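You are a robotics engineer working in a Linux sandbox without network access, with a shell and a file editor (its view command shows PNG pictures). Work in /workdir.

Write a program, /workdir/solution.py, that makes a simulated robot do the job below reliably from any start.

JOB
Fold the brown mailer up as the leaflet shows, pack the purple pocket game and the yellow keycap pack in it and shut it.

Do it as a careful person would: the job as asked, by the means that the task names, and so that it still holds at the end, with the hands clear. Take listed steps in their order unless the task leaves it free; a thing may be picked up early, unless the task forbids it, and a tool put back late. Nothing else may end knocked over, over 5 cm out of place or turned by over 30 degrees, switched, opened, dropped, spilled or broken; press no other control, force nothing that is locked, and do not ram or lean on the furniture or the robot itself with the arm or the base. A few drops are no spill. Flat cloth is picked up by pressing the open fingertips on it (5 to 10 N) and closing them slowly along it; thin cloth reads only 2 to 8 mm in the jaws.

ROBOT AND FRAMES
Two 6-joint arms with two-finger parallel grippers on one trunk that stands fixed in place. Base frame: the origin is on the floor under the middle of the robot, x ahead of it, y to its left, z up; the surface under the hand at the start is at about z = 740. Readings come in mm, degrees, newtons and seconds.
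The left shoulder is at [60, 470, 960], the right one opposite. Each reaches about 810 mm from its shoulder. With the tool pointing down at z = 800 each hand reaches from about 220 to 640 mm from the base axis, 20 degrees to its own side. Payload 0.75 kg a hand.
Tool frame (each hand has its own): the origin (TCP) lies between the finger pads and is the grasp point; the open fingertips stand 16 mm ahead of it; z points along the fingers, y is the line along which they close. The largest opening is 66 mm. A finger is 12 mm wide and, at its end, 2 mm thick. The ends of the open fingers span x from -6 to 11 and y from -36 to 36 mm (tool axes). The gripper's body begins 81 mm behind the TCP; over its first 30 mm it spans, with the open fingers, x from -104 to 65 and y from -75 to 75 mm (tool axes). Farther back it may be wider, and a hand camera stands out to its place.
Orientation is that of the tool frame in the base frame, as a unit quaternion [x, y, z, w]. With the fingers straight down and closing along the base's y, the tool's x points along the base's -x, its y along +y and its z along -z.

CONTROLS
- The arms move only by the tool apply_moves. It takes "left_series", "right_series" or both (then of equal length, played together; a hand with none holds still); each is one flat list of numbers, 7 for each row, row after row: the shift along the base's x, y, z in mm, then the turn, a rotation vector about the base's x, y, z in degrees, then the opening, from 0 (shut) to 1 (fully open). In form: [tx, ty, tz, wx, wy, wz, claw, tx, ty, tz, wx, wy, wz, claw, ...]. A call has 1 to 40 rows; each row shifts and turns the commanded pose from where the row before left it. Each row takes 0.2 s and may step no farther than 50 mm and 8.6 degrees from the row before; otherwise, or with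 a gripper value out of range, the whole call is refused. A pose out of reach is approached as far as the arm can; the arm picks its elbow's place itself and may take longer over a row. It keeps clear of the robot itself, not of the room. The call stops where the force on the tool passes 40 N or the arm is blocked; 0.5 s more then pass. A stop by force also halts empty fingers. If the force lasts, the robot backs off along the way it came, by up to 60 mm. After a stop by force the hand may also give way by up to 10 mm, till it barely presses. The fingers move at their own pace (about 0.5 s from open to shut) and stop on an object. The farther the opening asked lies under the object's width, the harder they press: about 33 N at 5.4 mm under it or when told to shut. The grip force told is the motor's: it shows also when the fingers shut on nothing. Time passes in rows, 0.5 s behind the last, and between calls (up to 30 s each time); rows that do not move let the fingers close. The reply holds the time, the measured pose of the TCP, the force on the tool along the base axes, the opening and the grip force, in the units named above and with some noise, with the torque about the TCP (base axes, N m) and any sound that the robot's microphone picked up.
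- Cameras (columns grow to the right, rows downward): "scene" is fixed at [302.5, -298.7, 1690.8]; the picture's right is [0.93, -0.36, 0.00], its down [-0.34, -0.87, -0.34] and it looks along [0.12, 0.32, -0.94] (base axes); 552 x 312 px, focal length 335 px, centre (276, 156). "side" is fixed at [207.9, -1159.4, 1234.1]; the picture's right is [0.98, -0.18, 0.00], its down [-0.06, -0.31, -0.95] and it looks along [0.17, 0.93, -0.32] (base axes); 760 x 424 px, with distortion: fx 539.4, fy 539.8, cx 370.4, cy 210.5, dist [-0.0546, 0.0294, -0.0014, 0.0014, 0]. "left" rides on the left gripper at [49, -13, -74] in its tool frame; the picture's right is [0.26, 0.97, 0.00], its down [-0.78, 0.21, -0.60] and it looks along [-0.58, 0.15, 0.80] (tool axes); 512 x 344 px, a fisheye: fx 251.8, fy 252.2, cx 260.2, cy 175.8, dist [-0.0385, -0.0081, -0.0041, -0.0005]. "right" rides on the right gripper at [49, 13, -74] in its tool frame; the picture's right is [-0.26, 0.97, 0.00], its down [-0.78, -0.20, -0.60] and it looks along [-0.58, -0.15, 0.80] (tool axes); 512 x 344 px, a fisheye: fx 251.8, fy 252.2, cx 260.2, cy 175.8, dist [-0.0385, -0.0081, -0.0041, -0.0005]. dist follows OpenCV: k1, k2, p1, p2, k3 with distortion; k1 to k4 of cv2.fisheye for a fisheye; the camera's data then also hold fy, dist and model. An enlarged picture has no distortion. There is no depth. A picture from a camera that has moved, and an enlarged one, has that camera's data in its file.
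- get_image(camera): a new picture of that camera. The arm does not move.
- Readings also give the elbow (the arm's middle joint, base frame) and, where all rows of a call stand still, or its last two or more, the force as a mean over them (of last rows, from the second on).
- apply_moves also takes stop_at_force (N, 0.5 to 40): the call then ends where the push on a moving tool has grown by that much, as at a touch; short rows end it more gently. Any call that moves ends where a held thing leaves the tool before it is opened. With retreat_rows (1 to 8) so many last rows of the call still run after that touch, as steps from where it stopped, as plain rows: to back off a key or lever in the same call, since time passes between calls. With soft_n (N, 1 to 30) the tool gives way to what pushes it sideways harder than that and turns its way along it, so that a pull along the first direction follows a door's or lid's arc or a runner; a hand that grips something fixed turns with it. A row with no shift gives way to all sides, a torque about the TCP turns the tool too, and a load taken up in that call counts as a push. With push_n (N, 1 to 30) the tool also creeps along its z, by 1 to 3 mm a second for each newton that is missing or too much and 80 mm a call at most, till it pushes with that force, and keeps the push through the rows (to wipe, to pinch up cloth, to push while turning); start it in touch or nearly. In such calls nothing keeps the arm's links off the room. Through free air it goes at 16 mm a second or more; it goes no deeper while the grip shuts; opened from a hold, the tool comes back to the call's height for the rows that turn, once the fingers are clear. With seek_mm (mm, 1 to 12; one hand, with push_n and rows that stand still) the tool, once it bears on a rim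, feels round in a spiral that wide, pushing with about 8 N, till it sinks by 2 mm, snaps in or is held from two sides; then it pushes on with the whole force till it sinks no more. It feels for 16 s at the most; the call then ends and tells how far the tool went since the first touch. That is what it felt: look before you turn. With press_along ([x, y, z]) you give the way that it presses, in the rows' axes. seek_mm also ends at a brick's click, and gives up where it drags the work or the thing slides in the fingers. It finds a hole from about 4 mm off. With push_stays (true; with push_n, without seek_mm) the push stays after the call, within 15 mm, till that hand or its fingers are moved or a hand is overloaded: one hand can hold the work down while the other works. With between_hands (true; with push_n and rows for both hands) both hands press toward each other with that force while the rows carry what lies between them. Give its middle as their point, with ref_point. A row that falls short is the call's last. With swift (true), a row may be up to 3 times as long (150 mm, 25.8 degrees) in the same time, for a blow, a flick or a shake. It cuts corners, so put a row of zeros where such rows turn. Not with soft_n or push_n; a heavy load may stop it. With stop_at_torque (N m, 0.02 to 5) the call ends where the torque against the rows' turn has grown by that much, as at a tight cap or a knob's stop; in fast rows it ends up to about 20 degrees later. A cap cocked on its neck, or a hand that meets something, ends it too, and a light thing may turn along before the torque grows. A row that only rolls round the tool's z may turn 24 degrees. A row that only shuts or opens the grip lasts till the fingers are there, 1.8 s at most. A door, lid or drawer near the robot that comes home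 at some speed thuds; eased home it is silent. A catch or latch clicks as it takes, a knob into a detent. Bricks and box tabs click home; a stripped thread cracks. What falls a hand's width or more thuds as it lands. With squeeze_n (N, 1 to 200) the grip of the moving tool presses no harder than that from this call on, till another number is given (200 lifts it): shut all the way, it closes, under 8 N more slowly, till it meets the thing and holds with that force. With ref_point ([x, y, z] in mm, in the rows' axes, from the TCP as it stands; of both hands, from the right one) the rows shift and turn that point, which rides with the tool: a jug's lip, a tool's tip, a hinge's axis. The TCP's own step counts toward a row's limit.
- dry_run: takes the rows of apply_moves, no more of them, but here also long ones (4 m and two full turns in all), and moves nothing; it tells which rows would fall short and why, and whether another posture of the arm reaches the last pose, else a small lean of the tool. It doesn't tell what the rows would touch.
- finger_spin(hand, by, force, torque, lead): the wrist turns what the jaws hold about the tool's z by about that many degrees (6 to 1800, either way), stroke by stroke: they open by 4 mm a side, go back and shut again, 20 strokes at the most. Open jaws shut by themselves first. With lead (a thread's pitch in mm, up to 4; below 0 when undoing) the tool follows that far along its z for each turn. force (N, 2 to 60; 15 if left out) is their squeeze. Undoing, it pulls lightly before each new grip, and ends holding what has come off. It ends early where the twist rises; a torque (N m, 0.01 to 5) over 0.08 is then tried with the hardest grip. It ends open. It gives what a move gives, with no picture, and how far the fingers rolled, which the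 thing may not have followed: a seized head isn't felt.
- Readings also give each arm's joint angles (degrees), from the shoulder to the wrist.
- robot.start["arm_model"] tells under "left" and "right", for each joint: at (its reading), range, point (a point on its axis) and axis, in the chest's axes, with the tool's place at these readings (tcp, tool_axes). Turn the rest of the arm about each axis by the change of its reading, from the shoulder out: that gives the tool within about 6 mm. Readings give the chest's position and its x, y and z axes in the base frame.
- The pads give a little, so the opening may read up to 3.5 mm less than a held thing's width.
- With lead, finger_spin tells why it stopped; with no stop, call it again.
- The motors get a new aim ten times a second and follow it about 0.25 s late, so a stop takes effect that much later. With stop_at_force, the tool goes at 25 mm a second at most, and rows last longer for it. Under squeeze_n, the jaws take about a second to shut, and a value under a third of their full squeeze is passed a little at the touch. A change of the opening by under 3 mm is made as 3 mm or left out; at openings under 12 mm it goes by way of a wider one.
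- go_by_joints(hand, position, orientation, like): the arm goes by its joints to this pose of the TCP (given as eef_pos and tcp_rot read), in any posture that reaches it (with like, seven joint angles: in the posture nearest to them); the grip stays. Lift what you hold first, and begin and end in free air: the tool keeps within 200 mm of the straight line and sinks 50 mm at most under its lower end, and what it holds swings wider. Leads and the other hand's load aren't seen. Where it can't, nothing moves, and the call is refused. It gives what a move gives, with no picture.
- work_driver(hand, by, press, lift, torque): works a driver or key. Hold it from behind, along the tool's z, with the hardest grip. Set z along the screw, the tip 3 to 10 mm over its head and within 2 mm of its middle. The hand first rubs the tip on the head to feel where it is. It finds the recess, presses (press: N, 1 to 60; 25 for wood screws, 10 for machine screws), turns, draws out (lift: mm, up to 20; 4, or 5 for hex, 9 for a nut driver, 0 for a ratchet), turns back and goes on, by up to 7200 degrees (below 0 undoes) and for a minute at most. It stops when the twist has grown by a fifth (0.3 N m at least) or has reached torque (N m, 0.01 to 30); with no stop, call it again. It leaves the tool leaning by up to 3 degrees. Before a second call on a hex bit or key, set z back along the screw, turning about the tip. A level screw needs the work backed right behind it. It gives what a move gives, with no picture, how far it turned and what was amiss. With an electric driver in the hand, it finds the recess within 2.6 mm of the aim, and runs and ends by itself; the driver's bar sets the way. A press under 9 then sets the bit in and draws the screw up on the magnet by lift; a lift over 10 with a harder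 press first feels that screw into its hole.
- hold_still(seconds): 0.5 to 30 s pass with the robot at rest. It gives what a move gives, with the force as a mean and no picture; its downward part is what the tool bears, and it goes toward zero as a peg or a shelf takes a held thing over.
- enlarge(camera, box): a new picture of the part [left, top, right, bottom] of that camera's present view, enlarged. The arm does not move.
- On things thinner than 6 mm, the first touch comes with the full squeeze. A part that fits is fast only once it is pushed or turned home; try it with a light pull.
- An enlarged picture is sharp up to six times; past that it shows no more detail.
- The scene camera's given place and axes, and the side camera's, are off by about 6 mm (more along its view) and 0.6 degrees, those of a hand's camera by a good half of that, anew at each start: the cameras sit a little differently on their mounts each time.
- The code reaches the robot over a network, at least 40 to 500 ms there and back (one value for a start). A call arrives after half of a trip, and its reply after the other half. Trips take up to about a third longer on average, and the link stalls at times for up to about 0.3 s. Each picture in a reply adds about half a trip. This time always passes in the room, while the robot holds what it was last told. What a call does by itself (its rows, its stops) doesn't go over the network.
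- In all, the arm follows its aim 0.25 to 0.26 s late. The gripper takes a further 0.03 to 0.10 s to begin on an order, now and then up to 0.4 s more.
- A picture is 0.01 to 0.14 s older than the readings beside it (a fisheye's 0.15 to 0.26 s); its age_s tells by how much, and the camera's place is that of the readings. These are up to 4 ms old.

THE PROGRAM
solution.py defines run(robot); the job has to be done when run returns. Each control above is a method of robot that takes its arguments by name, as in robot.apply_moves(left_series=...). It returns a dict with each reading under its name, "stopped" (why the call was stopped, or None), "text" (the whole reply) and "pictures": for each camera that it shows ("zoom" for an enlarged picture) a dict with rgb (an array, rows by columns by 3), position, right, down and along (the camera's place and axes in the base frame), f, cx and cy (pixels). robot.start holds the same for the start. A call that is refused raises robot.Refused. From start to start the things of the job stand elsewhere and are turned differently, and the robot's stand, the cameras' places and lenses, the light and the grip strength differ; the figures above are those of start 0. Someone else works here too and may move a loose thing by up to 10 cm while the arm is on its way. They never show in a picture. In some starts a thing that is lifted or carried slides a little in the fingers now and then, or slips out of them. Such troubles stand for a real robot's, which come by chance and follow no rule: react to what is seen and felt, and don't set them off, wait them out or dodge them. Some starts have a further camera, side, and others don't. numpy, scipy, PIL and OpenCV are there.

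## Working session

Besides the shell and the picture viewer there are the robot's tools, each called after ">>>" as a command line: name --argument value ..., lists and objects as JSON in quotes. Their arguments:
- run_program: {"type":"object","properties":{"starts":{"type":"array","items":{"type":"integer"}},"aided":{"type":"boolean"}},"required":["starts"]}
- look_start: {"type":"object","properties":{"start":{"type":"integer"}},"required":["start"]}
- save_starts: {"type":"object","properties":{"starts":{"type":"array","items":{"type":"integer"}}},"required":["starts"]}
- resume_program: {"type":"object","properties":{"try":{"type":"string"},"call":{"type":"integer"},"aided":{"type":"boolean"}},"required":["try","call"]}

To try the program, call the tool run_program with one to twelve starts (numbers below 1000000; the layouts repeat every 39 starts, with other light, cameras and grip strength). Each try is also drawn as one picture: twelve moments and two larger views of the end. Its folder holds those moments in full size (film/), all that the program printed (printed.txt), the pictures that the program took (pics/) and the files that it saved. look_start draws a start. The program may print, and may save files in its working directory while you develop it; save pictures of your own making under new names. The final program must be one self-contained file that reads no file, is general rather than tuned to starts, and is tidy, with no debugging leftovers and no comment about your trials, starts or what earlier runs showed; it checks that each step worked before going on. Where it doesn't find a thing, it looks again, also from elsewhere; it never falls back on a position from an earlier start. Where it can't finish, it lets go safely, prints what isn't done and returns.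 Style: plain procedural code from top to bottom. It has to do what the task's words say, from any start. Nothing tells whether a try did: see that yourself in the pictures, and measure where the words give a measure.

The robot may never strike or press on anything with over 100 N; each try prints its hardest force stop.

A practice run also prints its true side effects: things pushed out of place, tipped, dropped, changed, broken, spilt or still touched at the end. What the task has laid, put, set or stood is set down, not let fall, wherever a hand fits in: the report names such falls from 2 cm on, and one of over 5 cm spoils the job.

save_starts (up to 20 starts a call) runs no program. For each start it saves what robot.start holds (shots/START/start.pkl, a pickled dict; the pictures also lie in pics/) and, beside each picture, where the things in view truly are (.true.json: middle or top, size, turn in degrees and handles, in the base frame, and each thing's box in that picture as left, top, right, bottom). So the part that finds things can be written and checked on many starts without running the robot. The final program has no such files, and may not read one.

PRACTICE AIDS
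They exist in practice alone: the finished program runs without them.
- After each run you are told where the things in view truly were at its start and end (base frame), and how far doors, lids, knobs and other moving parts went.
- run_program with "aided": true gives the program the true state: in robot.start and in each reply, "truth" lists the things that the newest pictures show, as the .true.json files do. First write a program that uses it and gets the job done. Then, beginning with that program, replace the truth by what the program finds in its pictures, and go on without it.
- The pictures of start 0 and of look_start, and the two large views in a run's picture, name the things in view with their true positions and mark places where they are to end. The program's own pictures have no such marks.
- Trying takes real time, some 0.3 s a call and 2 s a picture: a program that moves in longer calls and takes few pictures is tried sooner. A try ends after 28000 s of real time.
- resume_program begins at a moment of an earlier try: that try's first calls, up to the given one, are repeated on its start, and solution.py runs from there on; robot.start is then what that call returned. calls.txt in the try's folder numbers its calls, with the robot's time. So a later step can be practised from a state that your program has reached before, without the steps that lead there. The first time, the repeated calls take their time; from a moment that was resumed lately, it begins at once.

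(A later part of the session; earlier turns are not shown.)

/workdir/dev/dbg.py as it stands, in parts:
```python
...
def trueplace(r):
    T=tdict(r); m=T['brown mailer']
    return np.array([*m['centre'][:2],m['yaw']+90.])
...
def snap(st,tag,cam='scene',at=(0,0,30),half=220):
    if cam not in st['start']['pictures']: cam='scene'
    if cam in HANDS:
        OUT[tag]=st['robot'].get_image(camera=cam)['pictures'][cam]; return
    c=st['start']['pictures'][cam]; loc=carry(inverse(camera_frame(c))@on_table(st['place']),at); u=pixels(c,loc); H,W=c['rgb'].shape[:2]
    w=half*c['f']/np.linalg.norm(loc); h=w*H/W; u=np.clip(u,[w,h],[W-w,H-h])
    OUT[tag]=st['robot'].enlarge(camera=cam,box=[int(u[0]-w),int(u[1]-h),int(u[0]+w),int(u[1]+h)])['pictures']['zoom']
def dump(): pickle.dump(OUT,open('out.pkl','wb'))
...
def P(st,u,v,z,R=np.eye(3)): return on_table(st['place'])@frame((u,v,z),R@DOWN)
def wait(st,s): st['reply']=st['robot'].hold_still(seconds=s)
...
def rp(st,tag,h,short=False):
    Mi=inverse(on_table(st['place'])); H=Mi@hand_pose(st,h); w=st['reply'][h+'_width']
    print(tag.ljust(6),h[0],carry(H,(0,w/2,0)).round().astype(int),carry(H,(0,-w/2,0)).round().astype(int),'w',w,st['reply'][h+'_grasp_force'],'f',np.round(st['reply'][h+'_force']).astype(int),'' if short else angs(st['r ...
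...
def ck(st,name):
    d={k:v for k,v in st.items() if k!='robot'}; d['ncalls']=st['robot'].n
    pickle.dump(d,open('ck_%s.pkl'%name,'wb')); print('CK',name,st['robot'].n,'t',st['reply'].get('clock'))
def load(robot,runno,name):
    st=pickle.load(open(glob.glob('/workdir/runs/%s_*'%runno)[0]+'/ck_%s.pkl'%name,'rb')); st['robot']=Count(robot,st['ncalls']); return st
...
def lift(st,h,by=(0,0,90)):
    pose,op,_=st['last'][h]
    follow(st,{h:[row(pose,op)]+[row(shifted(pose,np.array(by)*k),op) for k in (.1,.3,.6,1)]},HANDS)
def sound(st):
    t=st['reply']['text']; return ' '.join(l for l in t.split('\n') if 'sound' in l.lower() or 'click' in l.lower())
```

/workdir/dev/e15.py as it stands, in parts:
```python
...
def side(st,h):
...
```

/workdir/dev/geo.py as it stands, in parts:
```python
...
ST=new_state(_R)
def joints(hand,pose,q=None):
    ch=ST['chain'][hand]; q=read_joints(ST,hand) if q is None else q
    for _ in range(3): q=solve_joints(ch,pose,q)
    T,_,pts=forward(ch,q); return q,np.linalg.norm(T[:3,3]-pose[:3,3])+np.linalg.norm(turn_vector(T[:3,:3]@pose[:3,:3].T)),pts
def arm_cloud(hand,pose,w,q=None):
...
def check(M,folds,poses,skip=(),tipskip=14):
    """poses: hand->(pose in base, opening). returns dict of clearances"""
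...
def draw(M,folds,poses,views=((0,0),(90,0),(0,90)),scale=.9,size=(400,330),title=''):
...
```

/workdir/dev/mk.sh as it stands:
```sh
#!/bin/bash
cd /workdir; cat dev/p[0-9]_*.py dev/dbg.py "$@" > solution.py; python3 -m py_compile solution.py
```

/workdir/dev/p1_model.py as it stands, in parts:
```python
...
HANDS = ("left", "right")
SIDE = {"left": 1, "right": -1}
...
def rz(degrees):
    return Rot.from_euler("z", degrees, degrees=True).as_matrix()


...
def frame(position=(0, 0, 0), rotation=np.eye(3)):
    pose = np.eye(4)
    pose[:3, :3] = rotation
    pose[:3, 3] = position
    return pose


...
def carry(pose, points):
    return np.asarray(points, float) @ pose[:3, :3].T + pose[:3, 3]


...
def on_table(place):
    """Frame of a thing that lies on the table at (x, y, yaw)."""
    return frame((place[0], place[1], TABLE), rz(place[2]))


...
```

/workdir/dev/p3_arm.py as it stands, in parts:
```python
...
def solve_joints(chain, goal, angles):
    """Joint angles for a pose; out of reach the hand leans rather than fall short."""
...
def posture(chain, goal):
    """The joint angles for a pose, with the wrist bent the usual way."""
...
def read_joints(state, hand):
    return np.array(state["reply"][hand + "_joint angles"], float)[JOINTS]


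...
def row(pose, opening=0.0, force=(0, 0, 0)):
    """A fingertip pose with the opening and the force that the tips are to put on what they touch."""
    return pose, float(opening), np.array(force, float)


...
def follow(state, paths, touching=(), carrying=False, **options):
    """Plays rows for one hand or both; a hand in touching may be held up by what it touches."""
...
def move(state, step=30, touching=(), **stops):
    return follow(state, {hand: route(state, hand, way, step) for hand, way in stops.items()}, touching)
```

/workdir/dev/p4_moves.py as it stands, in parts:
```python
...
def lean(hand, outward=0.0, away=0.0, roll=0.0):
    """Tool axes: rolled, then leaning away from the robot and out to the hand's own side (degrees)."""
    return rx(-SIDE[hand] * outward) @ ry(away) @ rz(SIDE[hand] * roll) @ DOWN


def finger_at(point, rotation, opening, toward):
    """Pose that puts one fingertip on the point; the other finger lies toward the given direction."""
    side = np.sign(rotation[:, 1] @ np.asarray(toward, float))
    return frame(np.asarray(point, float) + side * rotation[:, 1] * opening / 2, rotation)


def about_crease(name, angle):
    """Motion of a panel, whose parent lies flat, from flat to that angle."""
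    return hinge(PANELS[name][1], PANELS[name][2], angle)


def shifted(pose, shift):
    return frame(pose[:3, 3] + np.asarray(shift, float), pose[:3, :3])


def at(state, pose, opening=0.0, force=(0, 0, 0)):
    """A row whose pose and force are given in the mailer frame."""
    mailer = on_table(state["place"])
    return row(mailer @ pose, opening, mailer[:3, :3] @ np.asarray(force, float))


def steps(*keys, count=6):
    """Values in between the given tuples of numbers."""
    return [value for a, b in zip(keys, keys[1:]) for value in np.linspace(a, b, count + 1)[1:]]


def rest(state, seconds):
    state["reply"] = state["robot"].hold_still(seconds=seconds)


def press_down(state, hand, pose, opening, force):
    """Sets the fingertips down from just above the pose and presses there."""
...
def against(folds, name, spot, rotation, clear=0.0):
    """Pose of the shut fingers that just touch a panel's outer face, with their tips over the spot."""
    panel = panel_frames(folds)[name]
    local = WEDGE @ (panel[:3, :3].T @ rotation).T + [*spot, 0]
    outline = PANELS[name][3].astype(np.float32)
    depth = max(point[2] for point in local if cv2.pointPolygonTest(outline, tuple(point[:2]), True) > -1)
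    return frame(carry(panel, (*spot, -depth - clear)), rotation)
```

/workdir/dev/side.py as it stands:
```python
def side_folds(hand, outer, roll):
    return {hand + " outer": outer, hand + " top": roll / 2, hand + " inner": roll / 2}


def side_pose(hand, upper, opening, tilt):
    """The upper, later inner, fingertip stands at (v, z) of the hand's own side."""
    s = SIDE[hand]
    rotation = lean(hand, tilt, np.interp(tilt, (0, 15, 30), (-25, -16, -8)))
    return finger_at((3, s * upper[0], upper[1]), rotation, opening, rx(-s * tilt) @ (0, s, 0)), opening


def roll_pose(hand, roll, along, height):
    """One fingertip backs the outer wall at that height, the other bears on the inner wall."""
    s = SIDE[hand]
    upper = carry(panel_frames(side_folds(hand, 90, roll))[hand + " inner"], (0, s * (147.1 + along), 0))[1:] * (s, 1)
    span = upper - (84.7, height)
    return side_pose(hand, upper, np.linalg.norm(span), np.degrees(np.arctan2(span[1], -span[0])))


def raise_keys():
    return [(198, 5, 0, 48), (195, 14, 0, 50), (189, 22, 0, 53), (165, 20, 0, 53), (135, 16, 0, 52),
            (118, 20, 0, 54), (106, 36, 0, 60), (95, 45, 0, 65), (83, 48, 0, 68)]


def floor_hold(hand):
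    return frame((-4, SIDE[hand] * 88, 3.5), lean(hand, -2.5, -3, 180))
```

```bash
cd /workdir; cat runs/035_start20/printed.txt | cut -c1-200; echo; cat runs/032_start20/printed.txt | cut -c1-200 | tail -14; python3 - <<'E'
import json
t=json.load(open('shots/20/pics/000_scene.true.json'))
t=t if isinstance(t,list) else t['things']
for x in t: print({k:v for k,v in x.items() if k!='box'})
E
```

```text
push   l [-55  54  48] [-55  54  48] w 0.0 17.7 f [ 0 -1 -1] [16] [381  -2 742] 5.0 t0 F:92 B:80 lfe:74 lbe:78 lt:1 rfe:73 rbe:78 rt:1 rw:6 
free   l [-79 165  94] [-79 165  94] w 0.0 18.3 f [0 0 0] [16] [381  -2 741] 5.0 t0 F:85 B:80 lfe:74 lbe:78 lt:1 rfe:73 rbe:78 rt:1 rw:6 
push   l [59 57 45] [59 57 45] w 0.0 18.0 f [-1  1  0] [16] [380  -2 741] 5.0 t0 B:92 L:-1 lfe:74 lbe:78 lt:1 lw:-2 rfe:73 rbe:78 rt:1 rw:6 
free   l [ 82 166  90] [ 82 166  90] w 0.0 18.5 f [ 5  0 -1] [16] [380  -3 741] 5.0 t0 F:85 B:82 lbe:78 lt:1 lw:-1 rfe:73 rbe:78 rt:1 rw:6 
CK a 95 t 267.4
hold   r [  -4 -119    3] [ -4 -59   1] w 59.5 0.0 f [ 0 -1 13] [16] [380  -3 741] 5.0 t0 F:85 B:81 L:-1 lbe:78 lt:1 lw:-1 rfe:73 rbe:78 rt:1 rw:6 
hook left inner (142.2 1.8) (208.0 -1.0) (144.7 1.4) (199.4 -1.0) (145.1 1.7) (191.1 27.1) 30.9 rest 12.7 [380.  -5.   4.]
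CK lefta 107 t 312.1
edge   l [  2 189  29] [  2 189  29] w 0.0 18.3 f [-2  4  0] [16] [380  -5 741] 4.0 t0 F:84 B:81 lfe:77 lbe:78 lt:8 li:26 rfe:73 rbe:78 rw:6 
under  l [  4 140  24] [  4 140  24] w 0.0 17.4 f [-2  6 -1] [16] [379  -6 741] 5.0 t0 F:84 B:81 lfe:77 lbe:78 lo:22 lt:9 li:25 rfe:73 rbe:78 rw:6 
up     l [ 3 84 48] [ 3 84 48] w 0.0 17.9 f [ 0  2 -1] [16] [381  -8 741] 4.0 t0 F:80 B:79 lfe:88 lbe:88 lo:84 lt:1 li:14 lw:-1 rfe:73 rbe:78 
CK leftb 111 t 331.9
open   l [ 3 87 47] [ 3 66 87] w 45.4 0.2 f [0 0 0] [16] [381  -8 741] 4.0 t0 F:80 B:79 lfe:89 lbe:89 lo:90 lt:6 li:21 lw:-1 rfe:73 rbe:78 
90     l [ 4 83 43] [ 4 44 66] w 45.2 0.2 f [-1  0  1] [16] [381  -8 741] 4.0 t0 F:80 B:79 lfe:95 lbe:94 lo:91 lt:52 li:31 lw:-1 rfe:73 rbe:78 
135    l [ 3 81 39] [ 4 49 44] w 31.5 0.8 f [0 0 2] [16] [381  -8 741] 4.0 t0 F:81 B:79 lfe:88 lbe:88 lo:87 lt:68 li:66 lw:-1 rfe:73 rbe:78 
CK leftc 115 t 341.8
176    l [ 2 79 32] [ 2 66 33] w 12.9 1.5 f [ 1 -3  1] [16] [381  -8 741] 4.0 t0 F:81 B:80 lfe:89 lbe:89 lo:89 lt:66 li:106 lw:-1 rfe:73 rbe:78 stopped in row 10 (left hand): the held thing left the t

pinch  l [ 2 80 33] [ 2 72 33] w 8.6 12.0 f [-1  0  3] [16] [381  -5 742] 5.0 t0 F:81 B:80 lfe:89 lbe:89 lo:90 lt:66 li:113 lw:-1 rfe:73 rbe:78 

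free   l [  4 107 126] [  4  57 126] w 49.8 0.1 f [ 3 -4  1] [16] [379  12 741] 3.0 t0 L:0 lfe:79 lbe:79 lt:37 li:66 lw:-1 rfe:73 rbe:78 rw:6 
end    l [-17 225 136] [-17 175 135] w 49.8 0.0 f [-1  0 -2] [16] [379  12 741] 3.0 t0 F:81 B:81 L:0 lo:50 lt:37 li:66 lw:-1 rfe:73 rbe:78 rw:6 
CK leftd 122 t 356.2

under  l [  5 141  25] [  5 141  25] w 0.0 17.8 f [-2  9  1] [16] [381  -6 741] 5.0 t0 F:73 B:70 lfe:76 lbe:78 lo:22 lt:9 li:25 rfe:75 rbe:76 rw:4 
up     l [ 1 84 47] [ 1 84 47] w 0.0 17.8 f [-1  2 -2] [16] [385 -10 741] 4.0 t0 F:72 B:70 lfe:87 lbe:87 lo:84 lt:1 li:14 lw:1 rfe:75 rbe:76 
CK leftb 95 t 283.0
open   l [ 3 87 48] [ 3 66 88] w 45.0 0.0 f [-1  2  0] [16] [385 -10 741] 4.0 t0 F:72 B:70 lfe:89 lbe:89 lo:90 lt:5 li:19 lw:1 rfe:75 rbe:76 
90     l [ 4 81 46] [ 4 42 69] w 45.0 0.2 f [0 0 2] [16] [385 -10 741] 4.0 t0 F:71 B:70 lfe:106 lbe:106 lo:95 lt:41 li:32 lw:1 rfe:75 rbe:76 
135    l [ 5 78 41] [ 5 46 46] w 31.7 0.9 f [ 2 -4  2] [16] [385 -10 741] 4.0 t0 F:72 B:70 lfe:98 lbe:98 lo:91 lt:51 li:78 lw:1 rfe:75 rbe:76 
CK leftc 99 t 292.4
176    l [ 4 77 42] [ 4 58 43] w 19.8 22.0 f [-2 -1  6] [16] [385  -9 741] 4.0 t0 F:72 B:70 lfe:89 lbe:89 lo:89 lt:39 li:110 lw:1 rfe:75 rbe:76 

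pinch  l [ 4 78 43] [ 4 58 44] w 19.9 14.5 f [ 1 -7  7] [16] [385  -9 741] 4.0 t0 F:72 B:70 lfe:89 lbe:89 lo:89 lt:38 li:110 lw:1 rfe:75 rbe:76 

free   l [  4 104 127] [  4  54 127] w 50.0 0.0 f [ 1 -1 -1] [16] [384  -8 741] 4.0 t0 F:72 B:70 lfe:76 lbe:78 lo:52 lt:26 li:64 lw:1 rfe:75 rbe:76 
end    l [-16 224 137] [-16 174 137] w 50.0 0.2 f [ 1  0 -2] [16] [384  -8 741] 4.0 t0 F:72 B:70 lo:52 lt:26 li:64 lw:1 rfe:75 rbe:76 rw:4 
CK leftd 106 t 307.6
{'name': 'brown mailer', 'centre': [316.0, -14.0, 741.0], 'size': [166.0, 105.0, 3.0], 'yaw': -88.0, 'tilt': 0, 'foot_top_z': [740.0, 743.0]}
{'name': 'purple pocket game', 'centre': [437.0, 232.0, 748.0], 'size': [56.0, 82.0, 17.0], 'yaw': 35.0, 'tilt': 0, 'foot_top_z': [740.0, 757.0]}
{'name': 'brown mailer inside', 'top': [320.0, -14.0, 743.0], 'size': [122.0, 78.0], 'yaw': -88.0}
{'name': 'yellow keycap pack', 'centre': [402.0, -379.0, 748.0], 'size': [44.0, 90.0, 17.0], 'yaw': -41.0, 'tilt': 0, 'foot_top_z': [740.0, 757.0]}
{'name': 'brown mailer left outer wall', 'centre': [313.0, 98.0, 741.0], 'moves': 'turns', 'axis': [1.0, 0.03, 0.0], 'pivot': [313.0, 69.0, 741.0], 'now': -0.0, 'shut_open': [90.0, 0.0]}
{'name': 'brown mailer left wall top', 'centre': [312.0, 130.0, 741.0], 'moves': 'turns', 'axis': [1.0, 0.03, 0.0], 'pivot': [312.0, 126.0, 741.0], 'now': 0.0, 'shut_open': [90.0, 0.0]}
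{'name': 'brown mailer left inner wall', 'centre': [311.0, 161.0, 741.0], 'handles': [[310.0, 181.0, 741.0]], 'moves': 'turns', 'axis': [1.0, 0.03, 0.0], 'pivot': [311.0, 133.0, 741.0], 'now': 0.0, 'shut_open': [90.0, 0.0]}
{'name': 'brown mailer left back ear', 'centre': [392.0, 91.0, 741.0], 'handles': [[388.0, 108.0, 741.0]], 'moves': 'turns', 'axis': [1.0, 0.03, 0.0], 'pivot': [395.0, 68.0, 741.0], 'now': 0.0, 'shut_open': [90.0, 0.0]}
{'name': 'brown mailer right inner wall', 'centre': [321.0, -189.0, 741.0], 'handles': [[322.0, -210.0, 741.0]], 'moves': 'turns', 'axis': [-1.0, -0.03, 0.0], 'pivot': [320.0, -161.0, 741.0], 'now': 0.0, 'shut_open': [90.0, 0.0]}
{'name': 'brown mailer left front ear', 'centre': [233.0, 86.0, 741.0], 'handles': [[237.0, 104.0, 741.0]], 'moves': 'turns', 'axis': [1.0, 0.03, 0.0], 'pivot': [232.0, 63.0, 741.0], 'now': -0.0, 'shut_open': [90.0, 0.0]}
{'name': 'brown mailer right wall top', 'centre': [320.0, -158.0, 741.0], 'moves': 'turns', 'axis': [-1.0, -0.03, 0.0], 'pivot': [320.0, -154.0, 741.0], 'now': 0.0, 'shut_open': [90.0, 0.0]}
{'name': 'brown mailer right back ear', 'centre': [399.0, -115.0, 741.0], 'handles': [[395.0, -132.0, 741.0]], 'moves': 'turns', 'axis': [-1.0, -0.03, 0.0], 'pivot': [400.0, -92.0, 741.0], 'now': 0.0, 'shut_open': [90.0, 0.0]}
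{'name': 'brown mailer back wall', 'centre': [397.0, -12.0, 741.0], 'moves': 'turns', 'axis': [0.03, -1.0, 0.0], 'pivot': [368.0, -13.0, 741.0], 'now': -0.0, 'shut_open': [90.0, 0.0]}
{'name': 'brown mailer left lid wing', 'centre': [474.0, 83.0, 741.0], 'handles': [[484.0, 103.0, 741.0]], 'moves': 'turns', 'axis': [1.0, 0.03, 0.0], 'pivot': [472.0, 63.0, 741.0], 'now': 0.0, 'shut_open': [90.0, 0.0]}
{'name': 'brown mailer right outer wall', 'centre': [319.0, -126.0, 741.0], 'moves': 'turns', 'axis': [-1.0, -0.03, 0.0], 'pivot': [318.0, -97.0, 741.0], 'now': -0.0, 'shut_open': [90.0, 0.0]}
{'name': 'brown mailer right lid wing', 'centre': [480.0, -102.0, 741.0], 'handles': [[491.0, -121.0, 741.0]], 'moves': 'turns', 'axis': [-1.0, -0.03, 0.0], 'pivot': [477.0, -81.0, 741.0], 'now': 0.0, 'shut_open': [90.0, 0.0]}
```

```bash
cd /workdir/dev; python3 - <<'E'
import re
s=open('geo.py').read()
s=s.replace('''    ch=ST['chain'][hand]; q=read_joints(ST,hand) if q is None else q
    for _ in range(3): q=solve_joints(ch,pose,q)
''','''    ch=ST['chain'][hand]; q=posture(ch,pose)
''')
s+='''
def brief(c):
    return ' '.join('%s=%s'%(k,v if 'near' not in k else [(a,b.replace('left','l').replace('right','r'),d) for a,b,d in v[:2]]) for k,v in c.items() if not (k.endswith('ik') and v<1) and not (k.endswith('beam') and v>30) and not (k.endswith('table') and v>12))
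'''
open('geo.py','w').write(s)
E
cat > t.py <<'E'
exec(open('/workdir/dev/geo.py').read()); exec(open('/workdir/dev/side.py').read())
h='left';o='right';s=1
M=on_table((382,-8,3)); F={'front':81,'back':80,**side_folds(h,90,180)}
F['right front ear']=F['right back ear']=76; F['left front ear']=F['left back ear']=90
L=M@roll_pose(h,180,24,34.6)[0]; skip=[h+x for x in(' outer',' top',' inner',' front ear',' back ear')]
T={}
for u,aw in ((30,-10),(34,-20),(-32,-25),(-36,-35)):
  for tilt in (30,45):
    T['top',u,aw,tilt]=frame((u,79,61),lean(o,tilt,aw))
for v in (50,20):
    T['front',v]=against({'front':92},'front',(-100,v),lean(o,45,-22))
T['lid']=against({'back':95},'lid',(170,-45),lean(o,70,25))
T['back']=against({'back':92},'back',(100,-50),lean(o,60,30))
for k,p in T.items():
    c=check(M,{**F,'back':92 if k in('lid','back') else 80},{h:(L,9),o:(M@p,0)},skip=skip); print(k,brief({a:b for a,b in c.items() if a[0]!='l'}))
E
python3 t.py
```

```text
('top', 30, -10, 30) r q=[54, 49, 66, 17, 36, 42] r near=[(0, 'flap', 'prop'), (8, 'lid', 'house')] hands=0
('top', 30, -10, 45) r q=[51, 46, 79, 59, 23, 3] r near=[(0, 'flap', 'prop'), (0, 'lid', 'prop')] hands=0
('top', 34, -20, 30) r q=[57, 47, 72, 0, 25, 59] r near=[(0, 'flap', 'house'), (0, 'lid', 'house')] hands=0
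('top', 34, -20, 45) r q=[54, 45, 84, 67, 9, -3] r near=[(0, 'flap', 'house'), (0, 'lid', 'prop')] hands=0
('top', -32, -25, 30) r q=[65, 40, 86, -31, 19, 96] r near=[(12, 'front', 'f-1'), (46, 'flap', 'house')] hands=0
('top', -32, -25, 45) r ik=2.7 r q=[62, 39, 96, 171, 5, -103] r near=[(7, 'front', 'f-1'), (41, 'flap', 'house')] hands=0
('top', -36, -35, 30) r q=[70, 41, 89, -66, 24, 133] r near=[(6, 'front', 'f-1'), (68, 'r front ear', 'rail')] hands=0
('top', -36, -35, 45) r ik=5.6 r q=[68, 40, 94, -98, 17, 171] r near=[(2, 'front', 'f-1'), (48, 'r front ear', 'rail')] hands=0
('front', 50) r q=[62, 36, 106, 171, 11, -103] r near=[(0, 'front', 'f-1'), (20, 'r front ear', 'rail')] hands=1
('front', 20) r q=[60, 33, 112, 171, 15, -104] r near=[(1, 'front', 'f-1'), (24, 'r front ear', 'rail')] hands=11
lid r q=[27, 54, 68, 73, 83, -23] r near=[(0, 'lid', 'f+1'), (0, 'r wing', 'f+1')] hands=84
back r q=[27, 66, 53, 63, 85, -14] r near=[(4, 'back', 'f-1'), (5, 'lid', 'f-1')] hands=120
```

```bash
cd /workdir/dev; cat > e18.py <<'E'
def run(robot):
    st=load(robot,'036','a'); h='left'; o='right'; s=1
    try:
        st['place']=trueplace(st['reply'])
        pose=roll_pose(h,180,24,34.6)[0]
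        follow(st,{h:[at(st,pose,13)]*3},HANDS,squeeze_n=200); rp(st,'loose',h)
        lift(st,o,(0,-20,100)); rp(st,'lift',o)
        def W(a,clear=0): return against({'front':a},'front',(-98,10),lean(o,50,-8),clear)
        pre=W(80,14)
        move(st,30,**{o:[at(st,frame((-60,-150,140),lean(o,40,0,0))),at(st,shifted(pre,(0,-60,50))),at(st,pre)]}); robot.get_image(camera='scene'); st['robot'].n+=1
        follow(st,{o:[at(st,W(*k)) for k in steps((80,14),(80,0),(96,0),count=4)]},HANDS); rp(st,'push',o)
        follow(st,{o:[at(st,W(*k)) for k in steps((96,0),(80,14),count=4)]+[at(st,shifted(pre,(0,-d,d*.45))) for d in (20,50,90,130,170,210)]},HANDS); rp(st,'free',o)
        def L(a,clear=0): return against({'back':a},'back',(100,-50),lean(o,62,26),clear)
        pre=L(78,14)
        move(st,30,**{o:[at(st,shifted(pre,(0,-130,45))),at(st,shifted(pre,(0,-50,10))),at(st,pre)]})
        follow(st,{o:[at(st,L(*k)) for k in steps((78,14),(80,0),(96,0),count=4)]},HANDS); rp(st,'push',o)
        follow(st,{o:[at(st,L(*k)) for k in steps((96,0),(78,16),count=4)]},HANDS); rp(st,'free',o)
        ck(st,'a')
        st['place']=trueplace(st['reply'])
        Q=lambda *k: at(st,*roll_pose(h,*k))
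        follow(st,{h:[Q(*k) for k in steps((172,24,34),(160,22,39),count=3)]},HANDS); rp(st,'160',h)
        follow(st,{h:[Q(*k) for k in steps((160,22,39),(174,30,29),count=4)]},HANDS); rp(st,'174',h); print(sound(st))
        pose=roll_pose(h,180,33,25.6)[0]
        follow(st,{h:[at(st,pose,4)]*4},HANDS,squeeze_n=12); rp(st,'pinch',h); print(sound(st))
        for f in (10,20):
            follow(st,{h:[at(st,pose,4,(0,0,-f))]*2},HANDS); rp(st,'f%d'%f,h); print(sound(st))
        follow(st,{h:[at(st,pose,4,(0,0,-8))]*2+[at(st,pose,22,(0,0,0))]*4},HANDS,squeeze_n=200); rp(st,'open',h); ck(st,'b')
    finally: dump()
E
./mk.sh dev/side.py dev/e18.py
```

```text
(no output)
```

>>> resume_program --try "036_start20" --call 118 --aided true

```text
start 20: the program ran to its end; ended at 388 s after 16 calls; force stops 0; side effects: mailer left side is still touched; mailer left inner is still touched; picture: runs/039_start20/film.png
truly, at the start (base frame, mm): brown mailer middle [316.0, -14.0, 741.0], turned -88.0 degrees; purple pocket game middle [437.0, 232.0, 748.0], turned 35.0 degrees; brown mailer inside top [320.0, -14.0, 743.0], turned -88.0 degrees; yellow keycap pack middle [402.0, -379.0, 748.0], turned -41.0 degrees; brown mailer left outer wall middle [313.0, 98.0, 741.0], turned to -0.0 degrees (shut 90.0, open 0.0); brown mailer left wall top middle [312.0, 130.0, 741.0], turned to 0.0 degrees (shut 90.0, open 0.0); brown mailer left inner wall middle [311.0, 161.0, 741.0], turned to 0.0 degrees (shut 90.0, open 0.0); brown mailer left back ear middle [392.0, 91.0, 741.0], turned to 0.0 degrees (shut 90.0, open 0.0); brown mailer right inner wall middle [321.0, -189.0, 741.0], turned to 0.0 degrees (shut 90.0, open 0.0); brown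 mailer left front ear middle [233.0, 86.0, 741.0], turned to -0.0 degrees (shut 90.0, open 0.0); brown mailer right wall top middle [320.0, -158.0, 741.0], turned to 0.0 degrees (shut 90.0, open 0.0); brown mailer right back ear middle [399.0, -115.0, 741.0], turned to 0.0 degrees (shut 90.0, open 0.0); brown mailer back wall middle [397.0, -12.0, 741.0], turned to -0.0 degrees (shut 90.0, open 0.0); brown mailer left lid wing middle [474.0, 83.0, 741.0], turned to 0.0 degrees (shut 90.0, open 0.0); brown mailer right outer wall middle [319.0, -126.0, 741.0], turned to -0.0 degrees (shut 90.0, open 0.0); brown mailer right lid wing middle [480.0, -102.0, 741.0], turned to 0.0 degrees (shut 90.0, open 0.0)
truly, at the end (base frame, mm): brown mailer middle [379.0, -8.0, 742.0], turned -92.0 degrees; purple pocket game middle [437.0, 232.0, 748.0], turned 35.0 degrees; brown mailer inside top [383.0, -8.0, 743.0], turned -92.0 degrees; yellow keycap pack middle [402.0, -379.0, 748.0], turned -41.0 degrees; brown mailer left wall top middle [383.0, 74.0, 801.0], turned to 51.7 degrees (shut 90.0, open 0.0); brown mailer left inner wall middle [382.0, 60.0, 778.0], turned to 104.9 degrees (shut 90.0, open 0.0); brown mailer left outer wall middle [383.0, 76.0, 771.0], turned to 88.7 degrees (shut 90.0, open 0.0); brown mailer left front ear middle [352.0, 74.0, 770.0], turned to 89.3 degrees (shut 90.0, open 0.0); brown mailer left back ear middle [417.0, 71.0, 772.0], turned to 89.2 degrees (shut 90.0, open 0.0); brown mailer back wall middle [436.0, -10.0, 770.0], turned to 80.9 degrees (shut 90.0, open 0.0); brown mailer right back ear middle [410.0, -94.0, 772.0], turned to 78.1 degrees (shut 90.0, open 0.0); brown mailer right lid wing middle [443.0, -103.0, 849.0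], turned to 6.3 degrees (shut 90.0, open 0.0); brown mailer lid middle [449.0, -11.0, 848.0], turned to -0.5 degrees (shut 90.0, open 0.0); brown mailer front wall middle [326.0, -5.0, 770.0], turned to 87.4 degrees (shut 90.0, open 0.0); brown mailer left lid wing middle [454.0, 82.0, 849.0], turned to -1.3 degrees (shut 90.0, open 0.0); brown mailer right outer wall middle [374.0, -120.0, 742.0], turned to 0.2 degrees (shut 90.0, open 0.0)
truly, parts that move: brown mailer left outer wall turns from 90 (shut) to 0 (open) degrees: -0 at the start, -0 to 90.4 on the way, 88.7 at the end; brown mailer left wall top turns from 90 (shut) to 0 (open) degrees: 0 at the start, 0 to 68.3 on the way, 51.7 at the end; brown mailer left inner wall turns from 90 (shut) to 0 (open) degrees: 0 at the start, 0 to 119.3 on the way, 104.9 at the end; brown mailer left back ear turns from 90 (shut) to 0 (open) degrees: 0 at the start, 0 to 90 on the way, 89.2 at the end; brown mailer right inner wall turns from 90 (shut) to 0 (open) degrees: 0 at the start, 0 to 0 on the way, -0 at the end; brown mailer left front ear turns from 90 (shut) to 0 (open) degrees: -0 at the start, -0 to 90 on the way, 89.3 at the end; brown mailer right wall top turns from 90 (shut) to 0 (open) degrees: 0 at the start, 0 to 1.1 on the way, 1.1 at the end; brown mailer right back ear turns from 90 (shut) to 0 (open) degrees: 0 at the start, 0 to 78.3 on the way, 78.1 at the end
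loose  l [ 5 85 39] [ 5 71 39] w 13.5 2.2 f [ 0 -2 -3] [16] [383  -8 742] 3.0 t0 F:81 lfe:89 lbe:89 lo:89 lt:58 li:110 lw:-1 rfe:73 rbe:78 ro:0 rt:1 
lift   r [   2 -127  112] [  0 -67 111] w 59.7 0.0 f [ 2  1 -2] [16] [383  -9 742] 3.0 t0 F:81 B:80 L:0 lfe:89 lbe:89 lo:89 lt:58 li:110 lw:-1 rfe:73 rbe:78 rw:6 
push   r [-61  12  48] [-61  12  48] w 0.0 18.3 f [0 0 1] [16] [385  -9 743] 4.0 t1 F:88 B:80 L:0 lfe:89 lbe:89 lo:89 lt:58 li:110 lw:-1 rfe:73 rbe:78 ro:1 
free   r [ -90 -197  137] [ -90 -197  137] w 0.0 18.1 f [ 1  1 -2] [16] [385  -9 744] 4.0 t1 F:88 B:80 L:0 lfe:89 lbe:89 lo:89 lt:58 li:110 lw:-1 rfe:73 rbe:78 
push   r [ 52 -50  44] [ 52 -50  44] w 0.0 18.4 f [-4 -2  0] [16] [372 -10 744] -5.0 t2 F:88 B:80 L:0 lfe:89 lbe:89 lo:89 lt:58 li:112 lw:-1 rbe:78 ro:1 rw:6 
free   r [ 85 -50  43] [ 85 -50  43] w 0.0 18.4 f [ 7  3 -2] [16] [376 -10 745] -2.0 t2 F:88 B:80 L:0 lfe:89 lbe:89 lo:89 lt:58 li:111 lw:-1 rbe:78 ro:1 rw:6 
CK a 128 t 376.5
160    l [ 6 82 43] [ 6 64 44] w 17.3 1.7 f [ 0  0 -3] [16] [376 -12 743] -3.0 t1 F:87 B:80 lfe:89 lbe:89 lo:88 lt:55 li:103 lw:-1 rbe:78 rw:6 
174    l [ 8 80 41] [ 8 68 41] w 11.8 1.7 f [0 1 0] [16] [379 -14 742] -2.0 t0 F:87 B:80 lfe:89 lbe:89 lo:89 lt:56 li:114 lw:-1 rbe:78 rw:6 

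pinch  l [ 7 79 41] [ 7 71 41] w 8.4 11.0 f [-1  2  1] [16] [379 -14 742] -2.0 t0 F:87 B:80 lfe:89 lbe:90 lo:90 lt:60 li:119 lw:-1 rbe:78 rw:6 

f10    l [ 7 80 39] [ 7 72 39] w 8.4 10.4 f [0 2 9] [16] [378 -14 744] -2.0 t2 F:87 B:80 lfe:90 lbe:90 lo:90 lt:61 li:118 lw:-1 rbe:78 rw:6 

f20    l [ 4 83 32] [ 4 75 32] w 8.6 11.3 f [ 6 -9 11] [16] [377 -12 745] -2.0 t2 F:87 B:80 lfe:89 lbe:89 lo:90 lt:61 li:117 lw:-1 rbe:78 rw:6 

open   l [ 6 87 34] [ 6 65 34] w 22.2 0.2 f [ 0 -2  0] [16] [379  -8 742] -2.0 t0 F:87 B:80 lfe:89 lbe:89 lo:88 lt:51 li:104 lw:-1 rbe:78 rw:6 
CK b 134 t 388.2
```

```bash
cd /workdir/dev
cat > e19.py <<'E'
def ear(st,h,wall,F,top=138,first=-45):
    s=SIDE[h]; name=h+' '+wall+' ear'; sg={'front':-1,'back':1}[wall]
    def A(a,clear=0,r=None):
        away=np.interp(a,(50,130),{'front':(-15,6),'back':(-12,-24)}[wall])
        r=r or np.interp(a,(60,top),(24,14))
        return against({**F,name:a},name,(sg*(52.5+r),s*119),lean(h,48,away),clear)
    pre=shifted(A(first,8),(0,s*45,35))
    move(st,30,**{h:[at(st,frame((-40 if wall=='front' else 10,s*190,130),pre[:3,:3]),0),at(st,pre,0),at(st,A(first,8),0)]})
    st['robot'].get_image(camera='scene')
    follow(st,{h:[at(st,A(*k)) for k in steps((first,8),(first,0),count=2)+steps((first,0),(65,0),(top,0),count=9)]},HANDS); rp(st,'top',h)
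    wait(st,4)
    follow(st,{h:[at(st,A(*k,14)) for k in steps((top,0),(65,4),count=8)]+[at(st,shifted(A(65,4,14),(0,s*d,d*.8))) for d in (15,40,70)]},HANDS)
def hold(st,h,force=26):
    s=SIDE[h]; H=frame((0,s*134,2),lean(h,33,0,90))
    move(st,30,**{h:[at(st,shifted(H,(0,s*40,90)),60),at(st,shifted(H,(0,0,25)),60)]}); press_down(st,h,H,60,force); rp(st,'hold',h)
def run(robot):
    st=load(robot,'028','a'); p=lambda *a: P(st,*a)
    try:
        h='right'; o='left'; s=-1
        H=frame((0,-s*134,2),lean(o,33,0,90))
        follow(st,{o:[at(st,H,60,(0,0,-f)) for f in (23,26)]},HANDS)
        def B(a,clear=0,f=0): return at(st,against({'back':a},'back',(102,s*58),lean(h,np.interp(a,(90,140),(52,30)),np.interp(a,(90,140),(22,6))),clear),0,(0,0,-f))
        pre=B(77,14)
        move(st,30,**{h:[at(st,frame((-40,s*200,130),lean(h,40,0,0))),row(shifted(pre[0],(0,s*110,50))),pre]}); st['robot'].get_image(camera='scene')
        follow(st,{h:[B(*k) for k in steps((77,14),(77,0),count=3)+steps((77,0),(115,0),(138,0),count=6)]},HANDS)
        for a,f in ((150,12),(159,23),(162,26),(164,29)):
            follow(st,{h:[B(a,0,f)]*4},HANDS); rp(st,'f%d'%f,h)
        wait(st,3); rp(st,'wait',h); snap(st,'back','side',(0,0,30),170)
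        follow(st,{h:[B(*k) for k in steps((164,0,29),(140,0,0),count=4)+steps((140,0),(110,0),(88,10),count=5)]+[row(shifted(B(88,10)[0],(0,s*d,d*.4))) for d in (20,50,80,110)]},HANDS); rp(st,'free',h); ck(st,'a')
        st['place']=trueplace(st['reply'])
        Rf=lean(h,25,-15,-90); v=-s*50
        def E(psi,d,op,out=0,dz=0): return at(st,finger_at(carry(about_crease('front',psi),(-109.5,v,0))+Rf[:,2]*d+[-out,0,dz],Rf,op,(1,0,0)),op)
        def T(r,psi,op,dz=0,f=0): return at(st,finger_at(carry(about_crease('front',psi),(-52.5-r,v,0))+[0,0,dz],Rf,op,(1,0,0)),op,(0,0,-f))
        move(st,30,**{h:[at(st,frame((-60,s*200,130),lean(h,40,0,0)),50),E(12,7,50,8,90),E(12,7,50,8,30),E(12,8,50,8)]}); st['robot'].get_image(camera='scene')
        follow(st,{h:[E(*k) for k in steps((12,8,50,8),(12,8,50,0),count=2)+steps((12,8,50,0),(45,7,50,0),count=8)]},HANDS)
        follow(st,{h:[E(*k) for k in steps((45,7,50),(72,13,50),count=7)]+[T(*k) for k in steps((44,75,50),(46,120,30),(51,140,24),count=7)]},HANDS); rp(st,'140',h)
        for a,f in ((150,12),(159,23),(162,27),(164,31)):
            follow(st,{h:[T(52,a,24,0,f)]*4},HANDS); rp(st,'f%d'%f,h)
        wait(st,3); rp(st,'wait',h)
        follow(st,{h:[T(*k) for k in steps((52,164,24,0,31),(48,141,28,0,0),count=4)+steps((48,141,28),(46,110,40),(50,80,50),count=5)]+[T(50,80,50,dz) for dz in (15,35,60)]},HANDS); rp(st,'free',h)
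        ck(st,'b')
    finally: dump()
E
./mk.sh dev/side.py dev/e19.py
```

```text
(no output)
```

>>> resume_program --try "028_start20" --call 40 --aided true

```text
start 20: the program ran to its end; ended at 173 s after 21 calls; force stops 1, the hardest at 43 N; side effects: none; picture: runs/040_start20/film.png
truly, at the start (base frame, mm): brown mailer middle [316.0, -14.0, 741.0], turned -88.0 degrees; purple pocket game middle [437.0, 232.0, 748.0], turned 35.0 degrees; brown mailer inside top [320.0, -14.0, 743.0], turned -88.0 degrees; yellow keycap pack middle [402.0, -379.0, 748.0], turned -41.0 degrees; brown mailer left outer wall middle [313.0, 98.0, 741.0], turned to -0.0 degrees (shut 90.0, open 0.0); brown mailer left wall top middle [312.0, 130.0, 741.0], turned to 0.0 degrees (shut 90.0, open 0.0); brown mailer left inner wall middle [311.0, 161.0, 741.0], turned to 0.0 degrees (shut 90.0, open 0.0); brown mailer left back ear middle [392.0, 91.0, 741.0], turned to 0.0 degrees (shut 90.0, open 0.0); brown mailer right inner wall middle [321.0, -189.0, 741.0], turned to 0.0 degrees (shut 90.0, open 0.0); brown mailer left front ear middle [233.0, 86.0, 741.0], turned to -0.0 degrees (shut 90.0, open 0.0); brown mailer right wall top middle [320.0, -158.0, 741.0], turned to 0.0 degrees (shut 90.0, open 0.0); brown mailer right back ear middle [399.0, -115.0, 741.0], turned to 0.0 degrees (shut 90.0, open 0.0); brown mailer back wall middle [397.0, -12.0, 741.0], turned to -0.0 degrees (shut 90.0, open 0.0); brown mailer left lid wing middle [474.0, 83.0, 741.0], turned to 0.0 degrees (shut 90.0, open 0.0); brown mailer right outer wall middle [319.0, -126.0, 741.0], turned to -0.0 degrees (shut 90.0, open 0.0); brown mailer right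 lid wing middle [480.0, -102.0, 741.0], turned to 0.0 degrees (shut 90.0, open 0.0)
truly, at the end (base frame, mm): brown mailer middle [478.0, 25.0, 741.0], turned -62.0 degrees; purple pocket game middle [447.0, 238.0, 748.0], turned 34.0 degrees; brown mailer inside top [481.0, 27.0, 743.0], turned -62.0 degrees; yellow keycap pack middle [402.0, -379.0, 748.0], turned -41.0 degrees; brown mailer left wall top middle [409.0, 152.0, 742.0], turned to 0.4 degrees (shut 90.0, open 0.0); brown mailer left inner wall middle [394.0, 179.0, 742.0], turned to 0.5 degrees (shut 90.0, open 0.0); brown mailer left outer wall middle [424.0, 124.0, 742.0], turned to 0.0 degrees (shut 90.0, open 0.0); brown mailer left front ear middle [359.0, 78.0, 748.0], turned to -0.2 degrees (shut 90.0, open 0.0); brown mailer left back ear middle [486.0, 145.0, 767.0], turned to -22.4 degrees (shut 90.0, open 0.0); brown mailer left lid wing middle [490.0, 137.0, 849.0], turned to 1.0 degrees (shut 90.0, open 0.0); brown mailer front wall middle [408.0, -13.0, 748.0], turned to 13.3 degrees (shut 90.0, open 0.0); brown mailer back wall middle [527.0, 52.0, 770.0], turned to 83.4 degrees (shut 90.0, open 0.0); brown mailer lid middle [535.0, 56.0, 849.0], turned to 0.1 degrees (shut 90.0, open 0.0); brown mailer tuck flap middle [542.0, 60.0, 924.0], turned to 0.2 degrees (shut 90.0, open 0.0); brown mailer right front ear middle [457.0, -103.0, 748.0], turned to 0.0 degrees (shut 90.0, open 0.0); brown mailer right lid wing middle [577.0, -26.0, 850.0], turned to 6.2 degrees (shut 90.0, open 0.0)
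truly, parts that move: brown mailer left outer wall turns from 90 (shut) to 0 (open) degrees: -0 at the start, -0.1 to 4.4 on the way, 0 at the end; brown mailer left wall top turns from 90 (shut) to 0 (open) degrees: 0 at the start, 0 to 3.6 on the way, 0.4 at the end; brown mailer left inner wall turns from 90 (shut) to 0 (open) degrees: 0 at the start, 0 to 0.9 on the way, 0.5 at the end; brown mailer left back ear turns from 90 (shut) to 0 (open) degrees: 0 at the start, -51.2 to 0 on the way, -22.4 at the end; brown mailer right inner wall turns from 90 (shut) to 0 (open) degrees: 0 at the start, 0 to 0 on the way, -0 at the end; brown mailer left front ear turns from 90 (shut) to 0 (open) degrees: -0 at the start, -1 to 1 on the way, -0.2 at the end; brown mailer right wall top turns from 90 (shut) to 0 (open) degrees: 0 at the start, 0 to 0 on the way, 0 at the end; brown mailer right back ear turns from 90 (shut) to 0 (open) degrees: 0 at the start, -51 to 0 on the way, -23.9 at the end
f12    r [ 17 -60  33] [ 17 -60  33] w 0.0 17.9 f [4 2 8] [16] [379  -3 741] 5.0 t0 B:142 L:0 lfe:1 lbe:-11 lt:1 lw:1 rbe:-11 rw:6 
f23    r [ 13 -60  28] [ 13 -60  28] w 0.0 18.1 f [ 7  7 17] [16] [379  -3 741] 5.0 t0 B:148 L:0 lfe:1 lbe:-26 lt:1 lw:1 rbe:-26 rw:6 
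f26    r [ 11 -61  25] [ 11 -61  25] w 0.0 17.9 f [ 6  5 19] [16] [379  -3 741] 5.0 t0 B:152 L:0 lfe:1 lbe:-40 lt:1 lw:1 rbe:-40 rw:6 
f29    r [ 11 -58  25] [ 11 -58  25] w 0.0 0.1 f [1 0 2] [16] [379  -3 741] 5.0 t0 B:152 L:1 lfe:1 lbe:-51 lt:1 lw:1 rbe:-51 ro:0 rw:6 stopped in row 6 (right hand): the force on the tool passed its limit at 43 N (the readings are from after the stop); the commanded pose is now the measured one
wait   r [ 11 -58  26] [ 11 -58  26] w 0.0 0.1 f [0 0 3] [16] [379  -3 741] 5.0 t0 B:152 L:1 lfe:1 lbe:-46 lt:1 lw:1 rbe:-46 ro:0 rw:6 
free   r [  65 -167   96] [  65 -167   96] w 0.0 0.0 f [-2  0 -2] [16] [372  -6 742] 2.0 t0 B:89 lfe:0 lbe:-24 lt:1 lw:1 rbe:-23 rw:6 
CK a 51 t 141.2
140    r [-16  48  33] [ 8 46 39] w 25.1 1.2 f [-2 -5 -1] [16] [466  26 750] 28.0 t5 F:42 B:84 lfe:-1 lbe:-22 lo:4 lt:0 li:0 lw:1 
f12    r [-19  38  10] [ 7 35 16] w 26.2 3.6 f [-2 -1  2] [16] [474  25 741] 28.0 t0 F:19 B:83 lfe:-1 lbe:-22 lt:0 li:0 lw:1 
f23    r [-22  35   1] [ 4 33  7] w 27.0 5.4 f [ 2  7 10] [16] [475  23 743] 28.0 t2 F:6 B:83 lbe:-22 lw:1 
f27    r [-22  34   1] [ 5 32  6] w 27.0 4.9 f [-1  4 14] [16] [475  23 743] 28.0 t2 F:6 B:83 lbe:-22 lw:1 
f31    r [-21  34   2] [ 3 32  6] w 23.9 0.1 f [-2  0 24] [16] [476  23 743] 28.0 t2 F:4 B:83 lbe:-22 lw:1 
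wait   r [-20  32   1] [ 4 30  5] w 23.9 0.1 f [-1  1 26] [16] [477  23 743] 28.0 t2 F:4 B:83 lbe:-22 lw:1 
free   r [-62  52 105] [-14  47 117] w 50.0 0.1 f [ 2  4 -1] [16] [478  25 741] 28.0 t0 F:13 B:83 lbe:-22 lw:1 rw:6 
CK b 61 t 173.4
```

```bash
cd /workdir/dev
cat > ears.py <<'E'
def ear_pose(hand, wall, inner, outer, v, z=38):
    """Jaws from the side; the fingertips stand inner and outer mm inside the wall's middle plane."""
    sign = {"front": -1, "back": 1}[wall]
    return frame((sign * (52.5 - (inner + outer) / 2), SIDE[hand] * v, z), lean(hand, 66, 0, -90)), inner - outer


def ear_keys():
    arc = [(30 * np.sin(a), 30 * np.sin(a) - 46, 81.5 + 30 * np.cos(a)) for a in np.radians(np.arange(-45, 91, 15))]
    return arc + [(29, -14, 70), (25, -6, 60), (19, -1.5, 53), (12.3, -1.5, 52)]


E
cat > t.py <<'E'
exec(open('/workdir/dev/geo.py').read()); exec(open('/workdir/dev/ears.py').read())
for h,o in (('left','right'),):
  s=SIDE[h]; M=on_table((385,0,0)); H=M@frame((0,-s*134,2),lean(o,33,0,90))
  for wall in('front','back'):
    for k in ear_keys()[::3]+ear_keys()[-1:]:
        e=np.degrees(np.arctan2(k[0]-1.5,k[2]-80)); F={'front':88,'back':88,h+' '+wall+' ear':e}
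        if wall=='back': F[h+' front ear']=93
        p,op=ear_pose(h,wall,*k); c=check(M,F,{h:(M@p,op),o:(H,60)},skip=[h+' '+wall+' ear',wall])
        print(wall,np.round(k),round(e),brief({a:b for a,b in c.items() if a[0]!=o[0]}))
cv2.imwrite('m.png',draw(M,F,{h:(M@p,op),o:(H,60)},size=(430,330)))
E
python3 t.py
```

```text
front [-21. -67. 103.] -45 l q=[37, 38, 132, 122, 60, -170] l near=[(100, 'l wing', 'rail'), (104, 'l back ear', 'rail')] hands=235
front [  0. -46. 112.] -3 l q=[33, 38, 129, 117, 60, -168] l near=[(88, 'l back ear', 'f+1'), (91, 'l wing', 'f+1')] hands=241
front [ 21. -25. 103.] 41 l q=[32, 39, 125, 115, 58, -164] l near=[(66, 'l back ear', 'f+1'), (68, 'l wing', 'f+1')] hands=232
front [ 30. -16.  82.] 87 l q=[34, 41, 120, 115, 56, -161] l near=[(50, 'l wing', 'rail'), (51, 'l back ear', 'f+1')] hands=211
front [19. -2. 53.] 147 l q=[38, 42, 116, 117, 54, -159] l near=[(30, 'l wing', 'rail'), (35, 'l back ear', 'rail')] hands=183
front [12. -2. 52.] 159 l q=[38, 42, 117, 118, 54, -159] l near=[(32, 'l wing', 'rail'), (37, 'l back ear', 'rail')] hands=182
back [-21. -67. 103.] -45 l q=[22, 51, 91, 91, 58, -138] l near=[(26, 'l wing', 'f-1'), (43, 'lid', 'f-1')] hands=235
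back [  0. -46. 112.] -3 l q=[22, 48, 98, 94, 58, -142] l near=[(32, 'l wing', 'f-1'), (49, 'lid', 'f-1')] hands=241
back [ 21. -25. 103.] 41 l q=[24, 47, 102, 97, 57, -146] l near=[(33, 'l wing', 'f+1'), (46, 'lid', 'f+1')] hands=232
back [ 30. -16.  82.] 87 l q=[27, 47, 102, 100, 55, -146] l near=[(18, 'l wing', 'f+1'), (24, 'lid', 'f+1')] hands=211
back [19. -2. 53.] 147 l q=[31, 48, 98, 102, 53, -144] l near=[(0, 'l wing', 'f+1'), (0, 'lid', 'f+1')] hands=183
back [12. -2. 52.] 159 l q=[31, 49, 97, 101, 53, -143] l near=[(0, 'l wing', 'f+1'), (0, 'lid', 'f+1')] hands=182
```

View /workdir/dev/m.png

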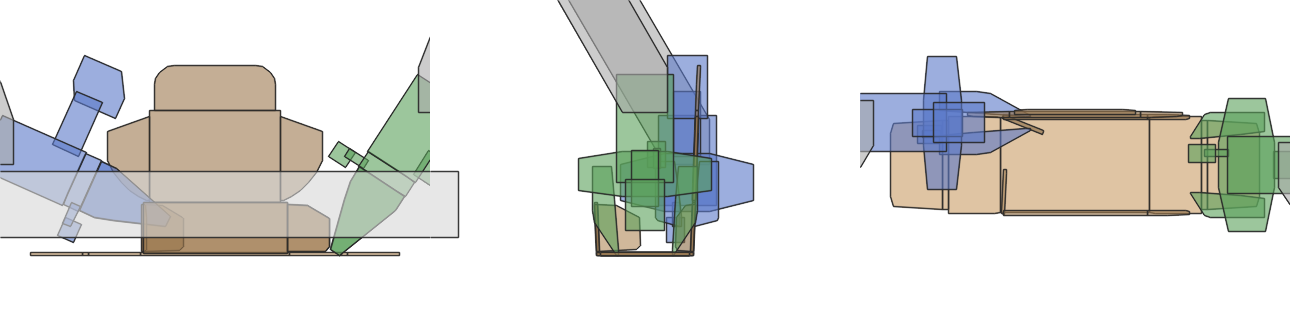

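```bash
cd /workdir/dev; cat > ears.py <<'E'
def ear_pose(hand, wall, inner, outer, v, z=38):
    """Jaws from the side; the fingertips stand inner and outer mm inside the wall's middle plane."""
    sign, yaw = {"front": (-1, 7), "back": (1, 0)}[wall]
    rotation = rz(SIDE[hand] * yaw) @ lean(hand, 66, 0, -90)
    return finger_at((sign * (52.5 - inner), SIDE[hand] * v, z), rotation, inner - outer, (sign, 0, 0)), inner - outer


def fold_ear(state, hand, wall):
    def key(*values):
        return at(state, *ear_pose(hand, wall, *values))

    arc = [(30 * np.sin(a), 30 * np.sin(a) - 46, 81.5 + 30 * np.cos(a)) for a in np.radians(np.arange(-30, 91, 10))]
    move(state, **{hand: [key(-20, -66, 170, 70), key(-20, -66, 112)]}); state['robot'].get_image(camera='scene')
    inward = steps(arc[-1], (29, -14, 70), (25, -6, 60), (19, -1.5, 53), (12.3, -1.5, 52), count=3)
    follow(state, {hand: [key(*k) for k in arc + inward]}, HANDS); rp(state,'pinch',hand)
    rest(state, 4)
    outward = steps(inward[-1], (26, -1.5, 56), (33, -1.5, 72), (33, -1.5, 84), (30, -4, 110), count=3)
    follow(state, {hand: [key(*k) for k in outward] + [key(30, -4, 140, 50), key(30, -4, 170, 70)]}, HANDS); rp(state,'free',hand)


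E
cat > e20.py <<'E'
def hold(st,h,force=26):
    s=SIDE[h]; H=frame((0,s*134,2),lean(h,33,0,90))
    move(st,30,**{h:[at(st,shifted(H,(0,s*40,90)),60),at(st,shifted(H,(0,0,25)),60)]}); press_down(st,h,H,60,force); rp(st,'hold',h)
def run(robot):
    st=load(robot,'033','b')
    try:
        st['place']=trueplace(st['reply'])
        move(st,right=[at(st,frame((-60,-190,150),lean('right',30,-15,-90)),46)])
        for wall in ('front','back'): fold_ear(st,'right',wall)
        ck(st,'a')
        snap(st,'free','scene',(0,0,30),170)
    finally: dump()
E
./mk.sh dev/side.py dev/ears.py dev/e20.py
```

```text
(no output)
```

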